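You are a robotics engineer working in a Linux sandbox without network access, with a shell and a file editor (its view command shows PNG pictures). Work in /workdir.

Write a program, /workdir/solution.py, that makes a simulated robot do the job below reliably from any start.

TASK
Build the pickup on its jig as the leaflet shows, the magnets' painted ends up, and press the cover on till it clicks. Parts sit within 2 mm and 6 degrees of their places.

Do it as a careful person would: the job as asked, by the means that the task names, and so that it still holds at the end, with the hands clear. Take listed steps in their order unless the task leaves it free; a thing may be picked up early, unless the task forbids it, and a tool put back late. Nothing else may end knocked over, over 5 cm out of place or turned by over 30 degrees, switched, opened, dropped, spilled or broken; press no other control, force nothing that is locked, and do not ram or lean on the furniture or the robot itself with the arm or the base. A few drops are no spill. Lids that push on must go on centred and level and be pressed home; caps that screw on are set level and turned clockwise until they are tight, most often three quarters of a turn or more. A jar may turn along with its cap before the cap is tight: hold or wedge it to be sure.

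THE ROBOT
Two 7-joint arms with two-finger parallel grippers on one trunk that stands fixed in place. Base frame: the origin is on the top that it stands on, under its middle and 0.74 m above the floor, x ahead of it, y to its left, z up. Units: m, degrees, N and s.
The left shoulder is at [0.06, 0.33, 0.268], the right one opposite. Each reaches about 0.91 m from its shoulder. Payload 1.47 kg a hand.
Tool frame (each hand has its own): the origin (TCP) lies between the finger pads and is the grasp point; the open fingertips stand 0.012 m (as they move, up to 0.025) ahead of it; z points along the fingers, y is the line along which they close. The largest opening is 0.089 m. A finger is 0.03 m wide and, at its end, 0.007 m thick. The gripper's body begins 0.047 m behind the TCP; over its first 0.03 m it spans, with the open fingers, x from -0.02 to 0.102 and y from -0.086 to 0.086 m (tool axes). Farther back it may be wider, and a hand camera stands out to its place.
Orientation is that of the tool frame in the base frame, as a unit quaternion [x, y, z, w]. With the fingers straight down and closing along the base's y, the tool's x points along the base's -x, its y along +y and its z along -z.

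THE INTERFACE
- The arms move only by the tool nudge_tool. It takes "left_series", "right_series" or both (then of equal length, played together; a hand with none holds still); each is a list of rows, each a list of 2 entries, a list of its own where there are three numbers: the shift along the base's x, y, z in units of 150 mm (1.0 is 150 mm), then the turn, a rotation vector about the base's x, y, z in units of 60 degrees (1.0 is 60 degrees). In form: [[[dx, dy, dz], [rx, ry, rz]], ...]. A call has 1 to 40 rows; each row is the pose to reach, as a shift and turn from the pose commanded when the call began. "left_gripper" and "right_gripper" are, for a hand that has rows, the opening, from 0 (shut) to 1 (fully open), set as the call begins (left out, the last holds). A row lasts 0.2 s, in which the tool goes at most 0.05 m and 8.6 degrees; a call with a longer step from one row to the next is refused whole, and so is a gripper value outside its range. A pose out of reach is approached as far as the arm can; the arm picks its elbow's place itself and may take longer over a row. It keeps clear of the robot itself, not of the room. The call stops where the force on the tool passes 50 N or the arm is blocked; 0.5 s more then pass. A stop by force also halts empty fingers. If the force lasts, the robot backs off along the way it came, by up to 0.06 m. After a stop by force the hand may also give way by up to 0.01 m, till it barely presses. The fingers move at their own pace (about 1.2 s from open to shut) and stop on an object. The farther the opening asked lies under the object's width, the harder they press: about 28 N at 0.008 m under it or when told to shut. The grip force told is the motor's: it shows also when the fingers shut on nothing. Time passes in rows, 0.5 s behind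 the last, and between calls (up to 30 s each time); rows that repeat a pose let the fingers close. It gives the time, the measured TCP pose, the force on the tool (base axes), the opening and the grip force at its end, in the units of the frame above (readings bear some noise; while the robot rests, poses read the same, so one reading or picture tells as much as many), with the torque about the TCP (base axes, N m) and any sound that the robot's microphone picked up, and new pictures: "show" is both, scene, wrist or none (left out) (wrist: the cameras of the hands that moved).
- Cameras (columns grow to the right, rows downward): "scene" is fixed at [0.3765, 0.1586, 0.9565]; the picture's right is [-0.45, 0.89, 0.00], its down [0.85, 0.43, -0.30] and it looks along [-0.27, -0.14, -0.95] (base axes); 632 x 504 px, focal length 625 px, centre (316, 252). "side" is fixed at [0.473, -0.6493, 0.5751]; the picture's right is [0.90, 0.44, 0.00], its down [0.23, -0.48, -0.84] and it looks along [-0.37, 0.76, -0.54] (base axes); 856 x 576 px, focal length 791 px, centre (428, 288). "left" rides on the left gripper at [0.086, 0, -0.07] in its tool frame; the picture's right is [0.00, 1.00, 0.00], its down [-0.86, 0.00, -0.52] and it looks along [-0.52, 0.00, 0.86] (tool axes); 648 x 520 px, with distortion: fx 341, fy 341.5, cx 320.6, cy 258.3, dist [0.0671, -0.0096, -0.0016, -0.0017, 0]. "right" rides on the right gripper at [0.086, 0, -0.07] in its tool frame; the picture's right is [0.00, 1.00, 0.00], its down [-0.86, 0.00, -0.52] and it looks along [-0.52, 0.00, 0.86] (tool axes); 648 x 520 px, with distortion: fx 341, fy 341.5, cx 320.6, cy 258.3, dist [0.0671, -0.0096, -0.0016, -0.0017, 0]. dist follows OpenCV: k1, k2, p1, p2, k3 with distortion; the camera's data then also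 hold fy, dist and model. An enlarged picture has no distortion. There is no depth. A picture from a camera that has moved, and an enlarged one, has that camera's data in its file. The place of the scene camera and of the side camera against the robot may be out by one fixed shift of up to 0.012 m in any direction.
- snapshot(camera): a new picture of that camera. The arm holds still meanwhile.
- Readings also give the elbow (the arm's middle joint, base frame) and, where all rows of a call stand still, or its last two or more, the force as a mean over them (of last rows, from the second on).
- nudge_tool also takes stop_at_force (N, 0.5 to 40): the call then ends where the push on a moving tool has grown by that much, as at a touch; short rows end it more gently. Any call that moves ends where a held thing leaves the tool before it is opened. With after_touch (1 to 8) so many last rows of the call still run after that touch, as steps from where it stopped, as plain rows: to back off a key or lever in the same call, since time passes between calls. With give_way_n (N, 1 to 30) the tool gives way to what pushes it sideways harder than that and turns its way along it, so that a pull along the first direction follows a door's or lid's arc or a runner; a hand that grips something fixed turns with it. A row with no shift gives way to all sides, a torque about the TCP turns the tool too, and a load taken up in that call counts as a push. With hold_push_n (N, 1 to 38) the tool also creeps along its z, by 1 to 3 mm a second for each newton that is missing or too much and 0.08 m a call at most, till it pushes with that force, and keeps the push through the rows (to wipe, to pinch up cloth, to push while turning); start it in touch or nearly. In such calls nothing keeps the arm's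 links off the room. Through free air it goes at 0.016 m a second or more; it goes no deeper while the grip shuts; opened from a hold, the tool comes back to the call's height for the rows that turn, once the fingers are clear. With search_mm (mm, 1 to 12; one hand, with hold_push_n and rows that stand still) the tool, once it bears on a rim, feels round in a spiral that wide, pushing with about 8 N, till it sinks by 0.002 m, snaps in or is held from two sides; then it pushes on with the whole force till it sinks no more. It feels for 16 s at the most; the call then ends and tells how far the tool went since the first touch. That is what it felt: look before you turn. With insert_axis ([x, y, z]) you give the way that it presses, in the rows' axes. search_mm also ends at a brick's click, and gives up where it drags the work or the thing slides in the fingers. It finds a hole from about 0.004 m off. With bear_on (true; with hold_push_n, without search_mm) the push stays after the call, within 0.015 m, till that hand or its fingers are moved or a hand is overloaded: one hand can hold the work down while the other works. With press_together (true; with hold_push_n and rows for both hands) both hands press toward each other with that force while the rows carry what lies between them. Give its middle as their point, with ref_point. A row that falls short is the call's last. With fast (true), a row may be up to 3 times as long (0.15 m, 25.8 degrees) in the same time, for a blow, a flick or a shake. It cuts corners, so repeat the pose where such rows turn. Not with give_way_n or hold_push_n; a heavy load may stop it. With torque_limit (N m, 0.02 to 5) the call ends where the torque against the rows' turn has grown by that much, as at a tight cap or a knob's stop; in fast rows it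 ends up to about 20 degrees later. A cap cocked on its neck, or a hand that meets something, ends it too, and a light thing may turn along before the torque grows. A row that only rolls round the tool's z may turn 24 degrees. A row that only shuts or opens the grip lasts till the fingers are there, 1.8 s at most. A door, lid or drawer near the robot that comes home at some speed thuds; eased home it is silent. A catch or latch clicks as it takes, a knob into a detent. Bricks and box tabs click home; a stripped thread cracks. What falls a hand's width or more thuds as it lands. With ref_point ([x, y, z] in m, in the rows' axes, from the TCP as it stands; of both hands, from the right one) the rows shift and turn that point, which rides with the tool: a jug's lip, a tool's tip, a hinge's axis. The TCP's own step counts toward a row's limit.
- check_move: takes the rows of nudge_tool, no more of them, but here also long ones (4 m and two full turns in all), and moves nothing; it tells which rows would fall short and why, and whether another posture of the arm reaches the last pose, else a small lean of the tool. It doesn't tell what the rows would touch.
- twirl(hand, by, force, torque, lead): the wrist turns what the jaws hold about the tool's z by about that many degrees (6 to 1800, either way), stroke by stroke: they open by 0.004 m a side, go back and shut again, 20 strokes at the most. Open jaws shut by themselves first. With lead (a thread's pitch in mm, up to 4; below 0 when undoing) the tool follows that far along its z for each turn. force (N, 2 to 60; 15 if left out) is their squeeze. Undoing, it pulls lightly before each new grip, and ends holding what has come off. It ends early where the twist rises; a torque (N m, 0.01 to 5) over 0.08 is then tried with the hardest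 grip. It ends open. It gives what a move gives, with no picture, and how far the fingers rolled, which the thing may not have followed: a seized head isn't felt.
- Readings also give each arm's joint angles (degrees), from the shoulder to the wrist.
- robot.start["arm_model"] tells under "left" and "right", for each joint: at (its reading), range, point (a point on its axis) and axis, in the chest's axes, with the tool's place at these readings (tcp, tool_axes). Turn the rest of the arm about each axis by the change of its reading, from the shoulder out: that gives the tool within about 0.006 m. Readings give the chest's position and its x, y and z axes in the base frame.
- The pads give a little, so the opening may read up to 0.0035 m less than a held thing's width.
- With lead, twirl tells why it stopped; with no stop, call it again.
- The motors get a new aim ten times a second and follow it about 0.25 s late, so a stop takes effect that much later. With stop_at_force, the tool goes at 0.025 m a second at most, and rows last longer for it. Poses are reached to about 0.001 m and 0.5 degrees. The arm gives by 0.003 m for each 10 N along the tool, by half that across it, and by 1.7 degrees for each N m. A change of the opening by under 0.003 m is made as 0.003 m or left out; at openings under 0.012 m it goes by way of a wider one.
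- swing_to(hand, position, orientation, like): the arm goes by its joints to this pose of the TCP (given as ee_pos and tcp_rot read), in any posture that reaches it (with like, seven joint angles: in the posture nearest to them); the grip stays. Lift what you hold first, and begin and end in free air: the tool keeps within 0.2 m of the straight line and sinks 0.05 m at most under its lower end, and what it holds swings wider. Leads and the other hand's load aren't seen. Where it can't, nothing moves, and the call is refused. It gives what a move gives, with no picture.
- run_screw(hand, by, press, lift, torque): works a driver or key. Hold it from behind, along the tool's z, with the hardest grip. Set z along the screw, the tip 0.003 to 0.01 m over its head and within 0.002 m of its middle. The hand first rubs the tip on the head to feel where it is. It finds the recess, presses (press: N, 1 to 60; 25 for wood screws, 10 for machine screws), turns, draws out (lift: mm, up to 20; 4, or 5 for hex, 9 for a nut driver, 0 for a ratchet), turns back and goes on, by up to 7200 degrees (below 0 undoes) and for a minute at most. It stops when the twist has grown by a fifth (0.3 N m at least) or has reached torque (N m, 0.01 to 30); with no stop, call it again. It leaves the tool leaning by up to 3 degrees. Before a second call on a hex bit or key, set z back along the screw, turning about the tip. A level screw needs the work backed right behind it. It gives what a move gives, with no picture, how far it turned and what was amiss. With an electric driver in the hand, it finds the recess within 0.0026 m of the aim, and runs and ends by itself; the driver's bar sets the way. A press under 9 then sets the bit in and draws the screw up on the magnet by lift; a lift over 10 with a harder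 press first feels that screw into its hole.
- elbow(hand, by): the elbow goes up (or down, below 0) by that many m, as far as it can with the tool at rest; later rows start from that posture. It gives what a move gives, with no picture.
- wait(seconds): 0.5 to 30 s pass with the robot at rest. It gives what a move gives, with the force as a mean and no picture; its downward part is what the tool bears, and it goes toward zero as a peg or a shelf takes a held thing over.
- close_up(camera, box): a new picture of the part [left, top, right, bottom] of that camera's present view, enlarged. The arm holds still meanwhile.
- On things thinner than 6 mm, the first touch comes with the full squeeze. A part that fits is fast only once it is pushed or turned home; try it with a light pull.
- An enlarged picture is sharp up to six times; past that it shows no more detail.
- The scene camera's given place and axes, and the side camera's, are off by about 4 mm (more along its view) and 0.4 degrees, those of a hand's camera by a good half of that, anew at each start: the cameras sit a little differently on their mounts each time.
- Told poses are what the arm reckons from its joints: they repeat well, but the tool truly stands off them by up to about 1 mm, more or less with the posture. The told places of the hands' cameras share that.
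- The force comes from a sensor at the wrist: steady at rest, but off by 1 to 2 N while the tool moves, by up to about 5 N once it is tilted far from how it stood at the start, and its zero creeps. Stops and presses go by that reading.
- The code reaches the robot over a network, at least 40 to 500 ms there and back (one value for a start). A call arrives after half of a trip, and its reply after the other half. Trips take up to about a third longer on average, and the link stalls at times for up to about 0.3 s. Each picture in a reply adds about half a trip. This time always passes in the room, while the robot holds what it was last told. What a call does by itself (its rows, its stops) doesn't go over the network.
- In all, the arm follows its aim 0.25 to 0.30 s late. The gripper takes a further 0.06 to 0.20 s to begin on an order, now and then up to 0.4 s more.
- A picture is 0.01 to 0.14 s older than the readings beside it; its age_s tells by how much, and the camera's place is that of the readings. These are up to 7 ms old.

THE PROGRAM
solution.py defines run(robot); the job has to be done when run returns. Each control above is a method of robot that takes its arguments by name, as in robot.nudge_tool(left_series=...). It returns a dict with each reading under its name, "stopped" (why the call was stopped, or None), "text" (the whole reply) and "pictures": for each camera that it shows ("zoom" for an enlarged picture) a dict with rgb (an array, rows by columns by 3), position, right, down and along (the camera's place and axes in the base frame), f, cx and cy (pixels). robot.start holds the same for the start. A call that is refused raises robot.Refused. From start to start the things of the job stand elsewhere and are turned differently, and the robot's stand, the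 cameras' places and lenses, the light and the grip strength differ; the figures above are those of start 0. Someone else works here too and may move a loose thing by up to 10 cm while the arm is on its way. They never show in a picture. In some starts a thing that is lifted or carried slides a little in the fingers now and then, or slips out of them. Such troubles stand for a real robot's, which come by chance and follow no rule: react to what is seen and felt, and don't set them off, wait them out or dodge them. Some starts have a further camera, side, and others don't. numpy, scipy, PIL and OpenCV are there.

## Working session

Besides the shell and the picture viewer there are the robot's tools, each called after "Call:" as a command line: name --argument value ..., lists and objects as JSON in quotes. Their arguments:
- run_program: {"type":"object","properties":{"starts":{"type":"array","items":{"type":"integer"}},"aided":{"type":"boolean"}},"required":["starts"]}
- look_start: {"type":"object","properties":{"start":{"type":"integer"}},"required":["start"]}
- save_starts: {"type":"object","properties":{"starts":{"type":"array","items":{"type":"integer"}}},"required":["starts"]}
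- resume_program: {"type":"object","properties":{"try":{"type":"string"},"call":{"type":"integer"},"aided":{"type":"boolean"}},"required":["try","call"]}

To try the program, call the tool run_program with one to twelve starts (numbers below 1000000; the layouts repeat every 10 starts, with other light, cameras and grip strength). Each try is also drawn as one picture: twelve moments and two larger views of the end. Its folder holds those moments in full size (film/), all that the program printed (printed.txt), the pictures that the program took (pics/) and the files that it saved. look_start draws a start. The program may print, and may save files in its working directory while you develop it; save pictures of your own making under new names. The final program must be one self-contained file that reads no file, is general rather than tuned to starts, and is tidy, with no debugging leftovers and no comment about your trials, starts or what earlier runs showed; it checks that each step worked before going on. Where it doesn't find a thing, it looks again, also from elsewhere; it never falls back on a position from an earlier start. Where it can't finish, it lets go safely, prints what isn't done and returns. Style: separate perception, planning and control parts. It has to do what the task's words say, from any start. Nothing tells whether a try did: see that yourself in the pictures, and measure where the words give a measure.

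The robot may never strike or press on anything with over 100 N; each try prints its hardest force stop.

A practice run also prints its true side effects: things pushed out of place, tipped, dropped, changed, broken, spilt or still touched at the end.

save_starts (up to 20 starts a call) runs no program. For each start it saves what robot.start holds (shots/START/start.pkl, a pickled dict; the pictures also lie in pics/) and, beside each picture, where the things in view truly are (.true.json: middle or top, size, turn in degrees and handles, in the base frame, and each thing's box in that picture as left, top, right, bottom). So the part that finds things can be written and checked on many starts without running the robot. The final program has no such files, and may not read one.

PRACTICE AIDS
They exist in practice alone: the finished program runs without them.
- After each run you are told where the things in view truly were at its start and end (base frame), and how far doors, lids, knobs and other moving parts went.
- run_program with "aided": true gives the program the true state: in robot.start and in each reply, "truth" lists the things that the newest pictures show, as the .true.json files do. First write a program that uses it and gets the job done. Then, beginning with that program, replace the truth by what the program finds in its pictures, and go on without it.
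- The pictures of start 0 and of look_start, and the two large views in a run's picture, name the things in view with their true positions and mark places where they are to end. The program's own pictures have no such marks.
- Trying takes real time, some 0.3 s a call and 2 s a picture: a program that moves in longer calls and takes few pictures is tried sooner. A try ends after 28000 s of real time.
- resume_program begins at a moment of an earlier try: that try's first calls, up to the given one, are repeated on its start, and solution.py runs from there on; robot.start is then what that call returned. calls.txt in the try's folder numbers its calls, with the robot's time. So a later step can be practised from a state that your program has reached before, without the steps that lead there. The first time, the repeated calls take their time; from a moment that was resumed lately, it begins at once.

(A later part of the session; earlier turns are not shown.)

```bash
cd /workdir && wc -l src/*.py && cat src/a_geometry.py src/b_models.py
```

```text
  158 src/a_geometry.py
  225 src/b_models.py
  179 src/c_see.py
  109 src/c_see2.py
  124 src/d_arm.py
  194 src/e_plan.py
   93 src/f_control.py
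 1082 total
"""Builds a single-coil pickup on its jig: base plate, bobbin, six pole magnets, cover.

Lengths are in millimetres and angles in degrees; poses are 4 x 4 matrices in the base frame.
The parts of this file: geometry, models of the things, perception, planning, control, the job.
"""
import heapq
import itertools
from dataclasses import dataclass, field, replace

import cv2
import numpy as np
from scipy.spatial.distance import cdist
from scipy.spatial.transform import Rotation

HANDS = ("left", "right")
UP = np.array([0.0, 0.0, 1.0])


class Trouble(Exception):
    """A step did not work out; the job may look again and try once more."""


# ======================================================================================
# Geometry
# ======================================================================================

def unit(v):
    v = np.asarray(v, float)
    return v / np.maximum(np.linalg.norm(v, axis=-1, keepdims=True), 1e-12)


def spin(axis, degrees):
    """Rotation matrices about the x, y or z axis, for one angle or an array of them."""
    a = np.radians(degrees)
    k = "xyz".index(axis)
    i, j = (k + 1) % 3, (k + 2) % 3
    R = np.zeros(np.shape(a) + (3, 3))
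    R[..., k, k] = 1.0
    R[..., i, i] = R[..., j, j] = np.cos(a)
    R[..., j, i] = np.sin(a)
    R[..., i, j] = -np.sin(a)
    return R


def rigid(position=(0, 0, 0), R=None):
    T = np.eye(4)
    T[:3, 3] = position
    if R is not None:
        T[:3, :3] = R
    return T


def flat(x, y, z, yaw):
    return rigid((x, y, z), spin("z", yaw))


def inverse(T):
    return rigid(-T[:3, :3].T @ T[:3, 3], T[:3, :3].T)


def carried(T, points):
    return np.asarray(points, float) @ T[:3, :3].T + T[:3, 3]


def shifted(T, shift):
    return rigid(T[:3, 3] + shift, T[:3, :3])


def raised(T, height):
    return shifted(T, UP * height)


def twist(v):
    """The pose for six numbers: a shift and a rotation vector."""
    return rigid(v[:3], Rotation.from_rotvec(v[3:], degrees=True).as_matrix())


def untwist(T):
    return np.r_[T[:3, 3], Rotation.from_matrix(T[:3, :3]).as_rotvec(degrees=True)]


def gap(A, B):
    """Shift and rotation vector, in base axes, that take pose A to pose B."""
    return np.r_[B[:3, 3] - A[:3, 3], untwist(rigid(R=B[:3, :3] @ A[:3, :3].T))[3:]]


def angle_between(a, b):
    return float(np.degrees(np.arccos(np.clip(unit(a) @ unit(b), -1, 1))))


def heading(v):
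    return float(np.degrees(np.arctan2(v[1], v[0])))


def level_direction(degrees):
    return spin("z", degrees)[:, 0]


def wrapped(degrees):
    return (degrees + 180.0) % 360.0 - 180.0


def axes_from(z, x_hint):
    """Rotation with that z axis and its x axis as near to the hint as can be."""
    z = unit(z)
    y = unit(np.cross(z, x_hint))
    return np.column_stack([np.cross(y, z), y, z])


def fingers_down(yaw, lean=0.0):
    """Tool rotation with the camera towards yaw; a positive lean takes the wrist that way too."""
    return axes_from(-UP, level_direction(yaw)) @ spin("y", -lean)


def rectangle(length, width, x=0.0, y=0.0):
    return np.array([[-1, -1], [1, -1], [1, 1], [-1, 1]]) * [length / 2, width / 2] + [x, y]


def circle(radius, x=0.0, y=0.0, corners=16):
    return radius * spin("z", np.arange(corners) * 360 / corners)[:, :2, 0] + [x, y]


def rounded(length, width, radius):
    """Outline of a rectangle with round corners."""
    arcs = [centre + radius * spin("z", start + np.linspace(4, 86, 5))[:, :2, 0]
            for centre, start in zip(rectangle(length - 2 * radius, width - 2 * radius), (180, 270, 0, 90))]
    return np.vstack(arcs)


def wall_normals(outline):
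    sides = np.roll(outline, -1, 0) - outline
    return unit(sides[:, ::-1] * [1, -1])


class Solid:
    """A convex prism: an anticlockwise outline, from one height to another in a frame of its own."""

    def __init__(self, outline, low, high, pose=np.eye(4)):
        self.outline, self.low, self.high, self.pose = outline, low, high, pose
        self.normals = wall_normals(outline)
        self.offsets = (self.normals * outline).sum(1)

    def placed(self, T):
        return Solid(self.outline, self.low, self.high, T @ self.pose)

    def distance(self, points):
        p = carried(inverse(self.pose), points)
        aside = (p[..., :2] @ self.normals.T - self.offsets).max(-1)
        above = np.maximum(p[..., 2] - self.high, self.low - p[..., 2])
        return np.hypot(np.maximum(aside, 0), np.maximum(above, 0)) + np.minimum(np.maximum(aside, above), 0)

    def hides(self, points, eye, grown=-0.3):
        """Which points have this solid between themselves and the eye."""
        planes = np.vstack([np.c_[self.normals, np.zeros(len(self.normals))], UP, -UP]) @ self.pose[:3, :3].T
        room = np.r_[self.offsets, self.high, -self.low] + grown - (points - self.pose[:3, 3]) @ planes.T
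        rate = (eye - points) @ planes.T
        crossing = room / np.where(np.abs(rate) < 1e-9, 1e-9, rate)
        return np.where(rate < 0, crossing, 0).max(-1) < np.where(rate >= 0, crossing, 1).min(-1)


# ======================================================================================
# Models: what the things look like and how they can be held
# ======================================================================================

# Directions in log-colour space in which a thing differs from what lies round it.
ANY, BRIGHT, DARK = np.zeros(3), unit([1, 1, 1]), unit([-1, -1, -1])
BLUE, RED, WOOD = unit([-1, 0, 1]), unit([1, -1, 0]), unit([1, 0, -1])


def edge_samples(points, tangents, left_faces, right_faces, tone):
    """Rows of (point, tangent, normals of the two faces that meet there, tone).

    A sample shows where just one of its faces looks at the camera.
    """
    return np.stack(np.broadcast_arrays(points, tangents, left_faces, right_faces, tone), 1)


def rim(outline, z, tone, spacing, kind="top"):
    """Samples round an outline: the skyline of a 'top', the near side of a 'foot', or 'all' of it."""
    sides = np.roll(outline, -1, 0) - outline
    lengths = np.linalg.norm(sides, axis=1)
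    ends, count = np.cumsum(lengths), int(lengths.sum() / spacing)
    way = (np.arange(count) + 0.5) * ends[-1] / count
    i = np.searchsorted(ends, way)
    points = outline[i] + sides[i] * (1 - (ends[i] - way) / lengths[i])[:, None]
    tangents = np.c_[unit(sides[i]), np.zeros(count)]
    wall = np.cross(tangents, UP)
    faces = {"top": (UP, wall), "foot": (wall, -UP), "all": (UP, -UP)}[kind]
    return edge_samples(np.c_[points, np.full(count, z)], tangents, *faces, tone)


def flanks(outline, heights, tone):
    """Samples on the upright edges of a prism."""
    walls = np.c_[wall_normals(outline), np.zeros(len(outline))]
    return np.vstack([edge_samples(np.c_[outline, np.full(len(outline), z)], UP, np.roll(walls, 1, 0), walls, tone)
                      for z in heights])


def hole(radius, x, z, tone, spacing=1.2, kind="top"):
    return rim(circle(radius, x, corners=32)[::-1], z, tone, spacing, kind)


def moved_edges(edges, T):
    moved = edges.copy()
    moved[:, :4] = edges[:, :4] @ T[:3, :3].T
    moved[:, 0] += T[:3, 3]
    return moved


def tip_reach(opening):
    """How far the fingertips stand ahead of the TCP."""
    return np.sqrt(55.0 ** 2 - (opening / 2 - 9) ** 2) - 30


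@dataclass(eq=False)
class Grasp:
    tool: np.ndarray  # the tool's pose in the thing's frame
    cost: float


def grasp(point, width, facing=0.0, lean=0.0, offset=0.0, inset=0.0, cost=0.0):
    """The grasp that brings a point of the thing to a spot of the pads, offset from their middle, inset from their end."""
    R = fingers_down(facing, lean)
    return Grasp(rigid(point - R @ [offset, 0, tip_reach(width) - inset], R), cost)


def leaning_cost(lean):
    return 0.8 * lean if lean > 0 else -0.4 * lean


def bar_grasps(width, y, levels):
    """Grasps across a long part, with the fingertips at one of the levels."""
    return [grasp(np.array([0, y, level]), width, facing, lean, 9 * np.sign(lean), cost=8 * rank + 1.5 * leaning_cost(lean))
            for rank, level in enumerate(levels) for facing in (0, 180) for lean in (0, -12, 12, -24, 24, -36)]


def pin_grasps(width, top):
    """Grasps on the top of a standing pin."""
    grasps = [grasp(UP * (top - 7), width, offset=offset, cost=cost)
              for offset, cost in ((0, 0), (-8, 5), (8, 5), (-12, 14), (12, 14))]
    return grasps + [grasp(UP * (top - 7), width, lean=lean, offset=offset * np.sign(lean), cost=cost + leaning_cost(lean))
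                     for lean in (-15, 15, -27, 27, -40) for offset, cost in ((11, 5), (14, 22))]


def side_grasps(width, top):
    """Grasps on the top end of a pin that lies with its x axis down."""
    return [grasp(UP * (top - 3.5), width, lean=-90, offset=-11.5, inset=2.6)]


@dataclass(eq=False)
class Shape:
    """A kind of thing. Its frame has x along its length, z up and its origin in its foot."""
    name: str
    tone: np.ndarray
    level: float  # the height of its plainest edges
    solids: list
    edges: np.ndarray
    turns: tuple = (0,)  # turns about z that leave it looking the same
    width: float = 0.0  # between the fingers
    grasps: list = field(default_factory=list)

    @property
    def height(self):
        return max(solid.high for solid in self.solids)


@dataclass(eq=False)
class Thing:
    shape: Shape
    pose: np.ndarray
    support: float = 1.0  # the share of its edges in sight that the pictures bore out
    sight: float = 1.0  # the share of its edges that were in sight

    @property
    def merit(self):
        return self.support * np.sqrt(self.sight)

    @property
    def solids(self):
        return [solid.placed(self.pose) for solid in self.shape.solids]

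    @property
    def middle(self):
        return carried(self.pose, UP * self.shape.height / 2)

    @property
    def tilt(self):
        return angle_between(self.pose[:3, 2], UP)


PIN_X, PIN_TOP, POLE_X = 39.1, 38.0, (np.arange(6) - 2.5) * 10.45
PEDESTAL_TOP, PLATE_THICKNESS, BOBBIN_HEIGHT, COVER_SEAT = 27.4, 1.6, 15.0, 31.3
FLANGE = np.array([[20, -19], [44, -5], [44, 5], [36, 11], [-36, 11], [-44, 5], [-44, -5], [-20, -19]], float)


def jig_shape():
    base, pedestal = rectangle(130, 80), rectangle(88, 16.5, y=-1.5)
    solids = [Solid(base, 0, 18.5), Solid(pedestal, 18.5, PEDESTAL_TOP)]
    edges = [rim(base, 18.5, BLUE, 4), rim(base, 0, BLUE, 4, "foot"), rim(pedestal, PEDESTAL_TOP, ANY, 5)]
    for s in (-1, 1):
        post, pin = circle(2, 17 * s, 14.5), circle(1.5, PIN_X * s)
        solids += [Solid(post, 18.5, 31.3), Solid(pin, PEDESTAL_TOP, PIN_TOP - 2)]
        edges += [rim(circle(1.55, 17 * s, 14.5), 31.3, WOOD, 0.6), flanks(post, np.linspace(21, 30, 8), WOOD),
                  flanks(pin, np.linspace(31, 35, 4), ANY)]
    return Shape("jig", BLUE, 18.5, solids, np.vstack(edges))


def plate_shape():
    top = PLATE_THICKNESS
    edges = [rim(FLANGE, top, RED, 1.5), rim(FLANGE, 0, RED, 1.5, "foot")]
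    edges += [hole(1.9, PIN_X * s, top, RED, 0.8) for s in (-1, 1)]
    return Shape("base plate", RED, top, [Solid(FLANGE, 0, top)], np.vstack(edges), width=30.0,
                 grasps=bar_grasps(30.0, -4, [-1.5]))


def bobbin_shape():
    top = rounded(67, 16, 7.99)
    edges = [rim(FLANGE, 2, DARK, 1.5), rim(FLANGE, 0, DARK, 1.5, "foot"), rim(top, BOBBIN_HEIGHT, DARK, 2.5)]
    edges += [hole(3.3, x, BOBBIN_HEIGHT, BRIGHT, kind="all") for x in POLE_X]
    edges += [hole(1.9, PIN_X * s, 2, ANY, 0.8) for s in (-1, 1)]
    return Shape("bobbin", DARK, 2.0, [Solid(FLANGE, 0, 2), Solid(top, 2, BOBBIN_HEIGHT)], np.vstack(edges), width=16.0,
                 grasps=bar_grasps(16.0, 0, [7, 10]))


def cover_shape():
    body = rounded(71.5, 20, 8)
    ears = np.array([[42.5, -4], [44, -2.5], [44, 2.5], [42.5, 4], [35, 5], [-35, 5], [-42.5, 4], [-44, 2.5],
                     [-44, -2.5], [-42.5, -4], [-35, -5], [35, -5]], float)
    edges = [rim(body, 13.3, BRIGHT, 2), rim(body, 0, BRIGHT, 2.5, "foot"), rim(ears, 1.5, BRIGHT, 1.2)]
    edges += [hole(3.45, x, 14, BRIGHT, 0.8) for x in POLE_X] + [hole(1.9, PIN_X * s, 1.5, BRIGHT, 0.8) for s in (-1, 1)]
    return Shape("cover", BRIGHT, 14.0, [Solid(body, 0, 14), Solid(ears, 0, 1.5)], np.vstack(edges), (0, 180), 19.7,
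                 bar_grasps(19.7, 0, [6, 9.7]))


def magnet_shape(name, tone, length):
    body, cap = circle(3.1, corners=32), circle(3.15, corners=32)
    edges = [rim(circle(2.6, corners=32), length, tone, 0.6), rim(cap, length - 2.8, tone, 0.6, "foot"),
             flanks(cap, np.linspace(length - 2.5, length - 0.8, 5), tone),
             flanks(body, np.arange(1, length - 3.5, 1.0), ANY), rim(body, 0.2, ANY, 0.9, "foot")]
    return Shape(name, tone, length - 1.4, [Solid(circle(3.1, corners=12), 0, length)], np.vstack(edges),
                 tuple(range(0, 360, 15)), 6.3, pin_grasps(6.3, length))


def slab_shape(name, length, width, height, holes=()):
    outline = rounded(length, width, 4)
    edges = [rim(outline, height - 0.5, WOOD, 3), rim(outline, 0, WOOD, 3, "foot")]
    edges += [hole(3.6, x, height, BRIGHT, 2) for x in holes]
    return Shape(name, WOOD, height, [Solid(outline, 0, height)], np.vstack(edges), (0, 180))


JIG, PLATE, BOBBIN, COVER = jig_shape(), plate_shape(), bobbin_shape(), cover_shape()
RED_MAGNET, BLUE_MAGNET = magnet_shape("red magnet", RED, 22.0), magnet_shape("blue magnet", BLUE, 19.0)
MAGNETS = (RED_MAGNET, BLUE_MAGNET)
RACK_HOLES, RACK_FLOOR = (np.arange(6) - 2.5) * 24, 10.0
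RACK, BOARD = slab_shape("rack", 160, 50, 17, RACK_HOLES), slab_shape("board", 120, 190, 9)


def leaflet_shape():
    """The leaflet leans back, towards +y, from its foot line."""
    back = rigid(R=spin("x", 54))
    face = rectangle(420, 328, y=164)
    stand = Solid(np.array([[0, 0], [200, 0], [193, 265]], float), -212, 212, rigid(R=spin("z", 90) @ spin("x", 90)))
    edges = moved_edges(rim(face, 0, BRIGHT, 5, "all"), back)
    return Shape("leaflet", BRIGHT, 2.0, [stand], edges[edges[:, 0, 2] < 120])


LEAFLET = leaflet_shape()


def finger_shape(opening):
    """The two fingers in the tool frame, with the lines that bound them as the hand's camera sees them."""
    w, tip = opening / 2, tip_reach(opening)
    lines = [((16, 7, -14), (16, 7, -4)), ((14.8, 6.4, -1.2), (14.8, 2.7, -1.2)), ((11, 0, -2.3), (-11, 0, -2.3)),
             ((-13.8, 0, -6), (-13.8, 0, -30)), ((8.5, 13.8, -28), (8.5, 13.8, -13)), ((7, 13.1, -10.8), (7, 9.5, -10.8))]
    solids, edges = [], []
    for s in (-1, 1):
        solids += [Solid(rectangle(31, 7, y=s * (w + 3.5)), tip - 46, tip),
                   Solid(rectangle(17, 7, y=s * (w + 10.5)), tip - 46, tip - 9),
                   Solid(rectangle(40, 40, y=s * (w + 24)), tip - 90, tip - 36)]
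        for line in lines:
            start, end = ((np.array(line) + [0, w, tip]) * [1, s, 1])[::-s]
            edges.append(edge_samples(np.linspace(start, end, 12), unit(end - start), UP, -UP, DARK))
    return Shape("fingers", DARK, tip, solids, np.vstack(edges))
```

```bash
cd /workdir && cat src/c_see.py src/c_see2.py
```

```text
# ======================================================================================
# Perception: pictures, and finding a shape in them
# ======================================================================================

def camera_pose(picture):
    axes = np.column_stack([picture["right"], picture["down"], picture["along"]])
    return rigid(1000 * np.array(picture["position"]), Rotation.from_matrix(axes).as_matrix())


class View:
    """An undistorted picture, the pose of its camera and the solids that block its sight."""

    def __init__(self, picture, pose, blinds=()):
        self.pose, self.eye, self.blinds = pose, pose[:3, 3], list(blinds)
        self.focal, self.centre = picture["f"], np.array([picture["cx"], picture["cy"]]) - 0.5
        self.image = cv2.GaussianBlur(np.log(picture["rgb"].astype(np.float32) + 12), (0, 0), 0.8)
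        self.size = np.array(self.image.shape[1::-1])

    def project(self, points):
        p = (points - self.eye) @ self.pose[:3, :3]
        return self.centre + self.focal * p[..., :2] / np.maximum(p[..., 2:], 1.0)

    def scale(self, point):
        """Pixels to a millimetre at a point."""
        return self.focal / max((point - self.eye) @ self.pose[:3, 2], 1.0)

    def at_height(self, points, z):
        """Where the lines of sight through the points reach a height."""
        rays = points - self.eye
        return self.eye + rays * (z - self.eye[2]) / rays[..., 2:]

    def footprint(self, z):
        """Where the picture's corners fall on a level plane, or a far point for those that don't."""
        rays = unit(np.c_[rectangle(*self.size, *(self.size / 2 - self.centre)), np.full(4, self.focal)]) @ self.pose[:3, :3].T
        return self.eye + rays * (z - self.eye[2]) / np.minimum(rays[:, 2:], -0.2)

    def aim(self, z):
        return self.at_height(carried(self.pose, np.r_[self.size / 2 - self.centre, self.focal]), z)

    def colours(self, pixels, blur=0.0):
        image = cv2.GaussianBlur(self.image, (0, 0), blur) if blur > 0.5 else self.image
        return cv2.remap(image, pixels.astype(np.float32), None, cv2.INTER_LINEAR, borderMode=cv2.BORDER_REPLICATE)

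    def frames(self, points):
        pixels = self.project(points)
        return np.all((pixels > 3) & (pixels < self.size - 4), -1)

    def shows(self, points, solids=()):
        seen = self.frames(points)
        for solid in self.blinds:
            seen &= ~solid.hides(points, self.eye, 0.2)
        for solid in solids:
            seen &= ~solid.hides(points, self.eye)
        return seen


def facing_edges(edges, eye, solids=()):
    """The edge samples that show from a point, with tangents that have the thing on their left."""
    left, right = ((edges[:, k] * (eye - edges[:, 0])).sum(1) > 0 for k in (2, 3))
    edges = edges.copy()
    edges[right, 1] *= -1
    edges = edges[left != right]
    for solid in solids:
        edges = edges[~solid.hides(edges[:, 0], eye)]
    return edges


def find_edges(view, edges, reach):
    """Looks across each edge sample, so many pixels either way, for the likeliest step in colour.

    Gives the pixels found, the directions searched, how far each step can be trusted, and whether its tone is right.
    """
    pixels = view.project(edges[:, 0])
    along = unit(view.project(edges[:, 0] + 0.1 * edges[:, 1]) - pixels)
    inward = along[:, ::-1] * [1, -1]
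    steps = np.arange(-np.ceil(reach) - 2, np.ceil(reach) + 2.5)
    lines = pixels[:, None] + steps[:, None] * inward[:, None]
    profile = np.mean([view.colours(lines + k * along[:, None]) for k in (-1.5, 0, 1.5)], 0)
    change = profile[:, 2:] - profile[:, :-2]
    plain, toned = np.linalg.norm(change, axis=2), np.einsum("nsc,nc->ns", change, edges[:, 4])
    toned = np.where(edges[:, 4].any(1)[:, None], toned, 0.7 * plain)
    strength = np.maximum(toned, 0) + 0.3 * plain
    before, peak, after = strength[:, :-2], strength[:, 1:-1], strength[:, 2:]
    merit = np.sqrt(peak) * ((peak >= before) & (peak >= after)) * np.exp(-0.7 * (steps[2:-2] / reach) ** 2)
    best = np.arange(len(edges)), merit.argmax(1)
    fraction = 0.5 * (before - after)[best] / np.minimum((before - 2 * peak + after)[best], -1e-6)
    offsets = steps[2:-2][best[1]] + np.clip(fraction, -0.5, 0.5)
    trust = np.clip(peak[best] / 0.04 - 0.5, 0, 1) * (merit[best] > 0)
    return pixels + offsets[:, None] * inward, inward, trust, toned[:, 1:-1][best] > 0


class Match:
    """A thing's edges paired with the steps in colour that the views show within some millimetres of them."""

    def __init__(self, thing, views, reach, others=()):
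        edges, self.pairs, trust, in_tone, facing = moved_edges(thing.shape.edges, thing.pose), [], [[]], [[]], 0
        for view in views:
            shown = facing_edges(edges, view.eye, thing.solids)
            facing += len(shown)
            shown = shown[view.shows(shown[:, 0], others)]
            if len(shown):
                scale = view.scale(thing.middle)
                pixels, inward, trusted, toned = find_edges(view, shown, max(2.0, reach * scale))
                self.pairs.append((view, carried(inverse(thing.pose), shown[:, 0]), pixels, inward / (1 + scale / 4)))
                trust.append(trusted)
                in_tone.append(toned)
        self.trust, self.in_tone = np.concatenate(trust), np.concatenate(in_tone)
        self.sight = len(self.trust) / max(facing, 1)

    def misses(self, pose):
        """How far each edge is off at a pose, in units of a pixel and a quarter of a millimetre."""
        return np.concatenate([[]] + [((view.project(carried(pose, points)) - pixels) * inward).sum(1)
                                      for view, points, pixels, inward in self.pairs])

    def support(self, pose, tolerance=0.6):
        borne_out = self.trust * (0.4 + 0.6 * self.in_tone) * (np.abs(self.misses(pose)) < tolerance)
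        return float(borne_out.sum() / max(len(borne_out), 1) * min(self.sight / 0.25, 1))


def fit(thing, views, spread, reach=2.0, others=()):
    """The thing, moved so that its edges lie on those in the views.

    spread: how far it may be from where it is believed to be, along and about its own axes.
    """
    change, prior = np.zeros(6), np.diag(np.asarray(spread, float) ** -2.0)
    for stage in (reach, 0.6 * reach, 0.3 * reach + 0.2, 0.5, 0.4):
        match = Match(Thing(thing.shape, thing.pose @ twist(change)), views, stage, others)
        for _ in range(3):
            miss = match.misses(thing.pose @ twist(change))
            slopes = np.column_stack([match.misses(thing.pose @ twist(change + 0.01 * e)) - miss for e in np.eye(6)]) / 0.01
            weights = match.trust / (1 + (miss / (0.8 * stage)) ** 2) * 80 / max(len(miss), 80) / 0.3 ** 2
            change -= np.linalg.solve(slopes.T * weights @ slopes + prior, slopes.T * weights @ miss + prior @ change)
    pose = thing.pose @ twist(change)
    return Thing(thing.shape, pose, match.support(pose), match.sight)


class Plan:
    """What a view shows of a level plane, as a picture in the base frame's x and y."""

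    def __init__(self, view, z, cell, around=None, radius=400.0):
        around, corners = view.aim(z) if around is None else around, view.footprint(z)[:, :2]
        low = np.maximum(corners.min(0), around[:2] - radius)
        high = np.maximum(np.minimum(corners.max(0), around[:2] + radius), low + 8 * cell)
        x, y = np.meshgrid(*[np.arange(a, b, cell) for a, b in zip(low, high)])
        self.cell, self.points = cell, np.dstack([x, y, np.full(x.shape, float(z))])
        self.image = view.colours(view.project(self.points), 0.35 * cell * view.scale(view.aim(z)))
        self.seen = view.frames(self.points).astype(np.uint8)

    def slopes(self, tone):
        """The directions in which a tone rises, each as long as the rise is plain, up to one."""
        level = self.image @ tone.astype(np.float32)
        rise = np.dstack([cv2.Sobel(level, -1, 1, 0), cv2.Sobel(level, -1, 0, 1)]) / 4
        rise *= cv2.erode(self.seen, np.ones((3, 3)))[..., None]
        return rise / np.sqrt((rise ** 2).sum(2, keepdims=True) + 0.08 ** 2)


def peaks(score, apart, count):
    """Indices of the highest values that lie some cells apart, best first."""
    tops = np.argwhere(score >= cv2.dilate(score, np.ones((2 * int(apart) + 1,) * 2)))
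    return [tuple(top) for top in tops[np.argsort(-score[tuple(tops.T)])[:count]]]


def guesses(shape, plan, yaws, count):
    """The level poses at which a shape's plainest edges best match a plan view."""
    edges = shape.edges[np.abs(shape.edges[:, 0, 2] - shape.level) < 2.5]
    half = int(np.linalg.norm(edges[:, 0, :2], axis=1).max() / plan.cell) + 2
    slopes = cv2.copyMakeBorder(plan.slopes(shape.tone), half, half, half, half, cv2.BORDER_CONSTANT)
    slopes = cv2.GaussianBlur(slopes, (0, 0), 0.7)
    scores = []
    for yaw in yaws:
        turned = moved_edges(edges, flat(0, 0, 0, yaw))
        columns, rows = np.round(turned[:, 0, :2] / plan.cell).astype(int).T + half
        template = np.zeros((2 * half + 1, 2 * half + 1, 2), np.float32)
        np.add.at(template, (rows, columns), np.cross(UP, turned[:, 1])[:, :2] / len(edges))
        scores.append(cv2.matchTemplate(slopes, template, cv2.TM_CCORR))
    best, which = np.max(scores, 0), np.argmax(scores, 0)
    return [flat(*(plan.points[top] - UP * shape.level), yaws[which[top]]) for top in peaks(best, 5 / plan.cell, count)]


# ======================================================================================
# Perception: finding the things of the job
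# ======================================================================================

FIXTURES, PARTS = (JIG, RACK, BOARD), (PLATE, BOBBIN, COVER)
LEVEL, LOOSE = (5, 5, 2, 0.3, 0.3, 3), (4, 4, 5, 10, 5, 4)
CAP_TONES = {RED_MAGNET: np.array([1, -1.5, 0.5]), BLUE_MAGNET: np.array([-1, 0, 1])}


def best_of(things):
    return max(things, key=lambda thing: thing.merit, default=None)


def solids_of(things):
    return [solid for thing in things for solid in thing.solids]


def true_mount(view, tool, opening):
    """The camera's pose on its hand, from how it sees the fingers; None if they are not plain to see."""
    shape = finger_shape(opening)
    fingers = best_of(fit(Thing(shape, tool @ rigid(shift)), [view], (3, 3, 4, 0.25, 0.25, 0.25), 2.5)
                      for shift in itertools.product((0, -3.5, 3.5), repeat=3))
    return inverse(fingers.pose) @ view.pose if fingers.support > 0.8 else None


def find_fixture(shape, view, yaws=None):
    """A large thing that stands level on the table."""
    yaws = np.arange(0, 180, 3.0) if yaws is None else yaws
    poses = guesses(shape, Plan(view, shape.level, 2.5), yaws, 3)
    poses += [pose @ flat(0, 0, 0, 180) for pose in poses if shape is JIG]
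    return best_of(fit(Thing(shape, pose), [view], LEVEL, 4.0) for pose in poses)


def find_part(shape, view, floor=10.0):
    """The plate, the bobbin or the cover, lying level or propped on an edge."""
    poses = guesses(shape, Plan(view, floor + shape.level, 1.6), np.arange(0, 360 / len(shape.turns), 5.0), 3)
    poses += [pose @ rigid((0, -8, 0), spin("z", 180)) for pose in poses if len(shape.turns) == 1]
    best = best_of(fit(Thing(shape, pose), [view], LOOSE, 3.0) for pose in poses)
    if 0.3 < best.support < 0.85:
        top = rigid(UP * shape.height)
        level = flat(*carried(best.pose, top[:3, 3]), heading(best.pose[:3, 0]))
        tilts = [rigid(R=spin("x", roll) @ spin("y", pitch)) for roll in (-26, 0, 26) for pitch in (-9, 0, 9)]
        best = best_of([best] + [fit(Thing(shape, level @ tilt @ inverse(top)), [view], LOOSE, 3.0) for tilt in tilts])
    return best


def refit(thing, view, others=()):
    """A thing that is known to within a few millimetres, as a new view shows it."""
    spread = LOOSE if thing.shape in PARTS else LEVEL
    return best_of(fit(Thing(thing.shape, shifted(thing.pose, shift)), [view], spread, 3.0, others)
                   for shift in ((0, 0, 0), (4, 4, 0), (4, -4, 0), (-4, 4, 0), (-4, -4, 0)))


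def cap_spots(shape, view):
    """Points on the lines of sight along which a dot of a magnet's paint stands out from all round it."""
    plan = Plan(view, shape.level, 0.8)
    paint = cv2.GaussianBlur(plan.image @ CAP_TONES[shape].astype(np.float32), (0, 0), 1.0 / plan.cell)
    span = np.arange(-10, 11) * plan.cell
    ring = np.abs(np.hypot(span[:, None], span) - 6.3) < 0.6 * plan.cell
    contrast = (paint - cv2.dilate(paint, ring.astype(np.uint8))) * cv2.erode(plan.seen, np.ones((11, 11)))
    return [plan.points[top] for top in peaks(contrast, 6 / plan.cell, 12) if contrast[top] > 0.36]


def floor_under(point, fixtures):
    """The height at which a magnet would rest there, and whether that is in a hole of the rack."""
    for fixture in fixtures:
        x, y, _ = carried(inverse(fixture.pose), point)
        if fixture.shape is RACK and np.hypot(RACK_HOLES - x, y).min() < 5:
            return RACK_FLOOR, True
        base = fixture.shape.solids[0]
        if base.distance((x, y, 1)) < 0:
            return base.high, False
    return 0.0, False


def magnet_guesses(shape, view, spot, fixtures):
    """Yields (pose, spread) for the ways a magnet could stand, lean or lie with its cap on a line of sight."""
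    nearest = min(fixtures, key=lambda fixture: fixture.solids[0].distance(spot), default=None)
    along = (1, 0, 0) if nearest is None else nearest.pose[:3, 0]
    ways = [(0, 0)] + [(14, yaw) for yaw in range(0, 360, 45)] + [(90, yaw) for yaw in range(0, 360, 10)]
    for floor, (tilt, yaw) in itertools.product({0.0, RACK_FLOOR} | {f.shape.solids[0].high for f in fixtures}, ways):
        axis = spin("z", yaw) @ spin("y", tilt) @ UP
        foot = view.at_height(spot, floor + 3.1 * np.sin(np.radians(tilt)) + shape.level * axis[2]) - shape.level * axis
        height, in_hole = floor_under(foot + axis * (shape.height / 2 if tilt == 90 else 0), fixtures)
        if height != floor:
            continue
        if tilt == 90 and not in_hole:
            yield rigid(foot, axes_from(axis, -UP)), (1, 3, 3, 8, 0.5, 0.01)
        elif tilt < 90 and in_hole:
            yield rigid(foot, axes_from(axis, along)), (2, 2, 1, 5, 5, 0.01)
        elif tilt == 0:
            yield rigid(foot, axes_from(axis, along)), (2, 2, 1, 0.3, 0.3, 0.01)


def find_magnet(shape, spot, views, fixtures):
    """The magnet whose cap the first view shows at a spot."""
    others = [solid for solid in solids_of(fixtures) if solid.distance(spot) < 40]

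    def promise(guess):
        return Match(Thing(shape, guess[0]), views, 0.8, others).support(guess[0], 1.3)

    standing, lying = [], []
    for guess in magnet_guesses(shape, views[0], spot, fixtures):
        (standing if guess[0][2, 2] > 0.5 else lying).append(guess)
    chosen = sorted(standing, key=promise)[-3:] + sorted(lying, key=promise)[-2:]
    found = [fit(Thing(shape, pose), views, spread, 1.0, others) for pose, spread in chosen]
    return max(found, key=lambda magnet: magnet.support - 0.001 * magnet.tilt, default=None)
```

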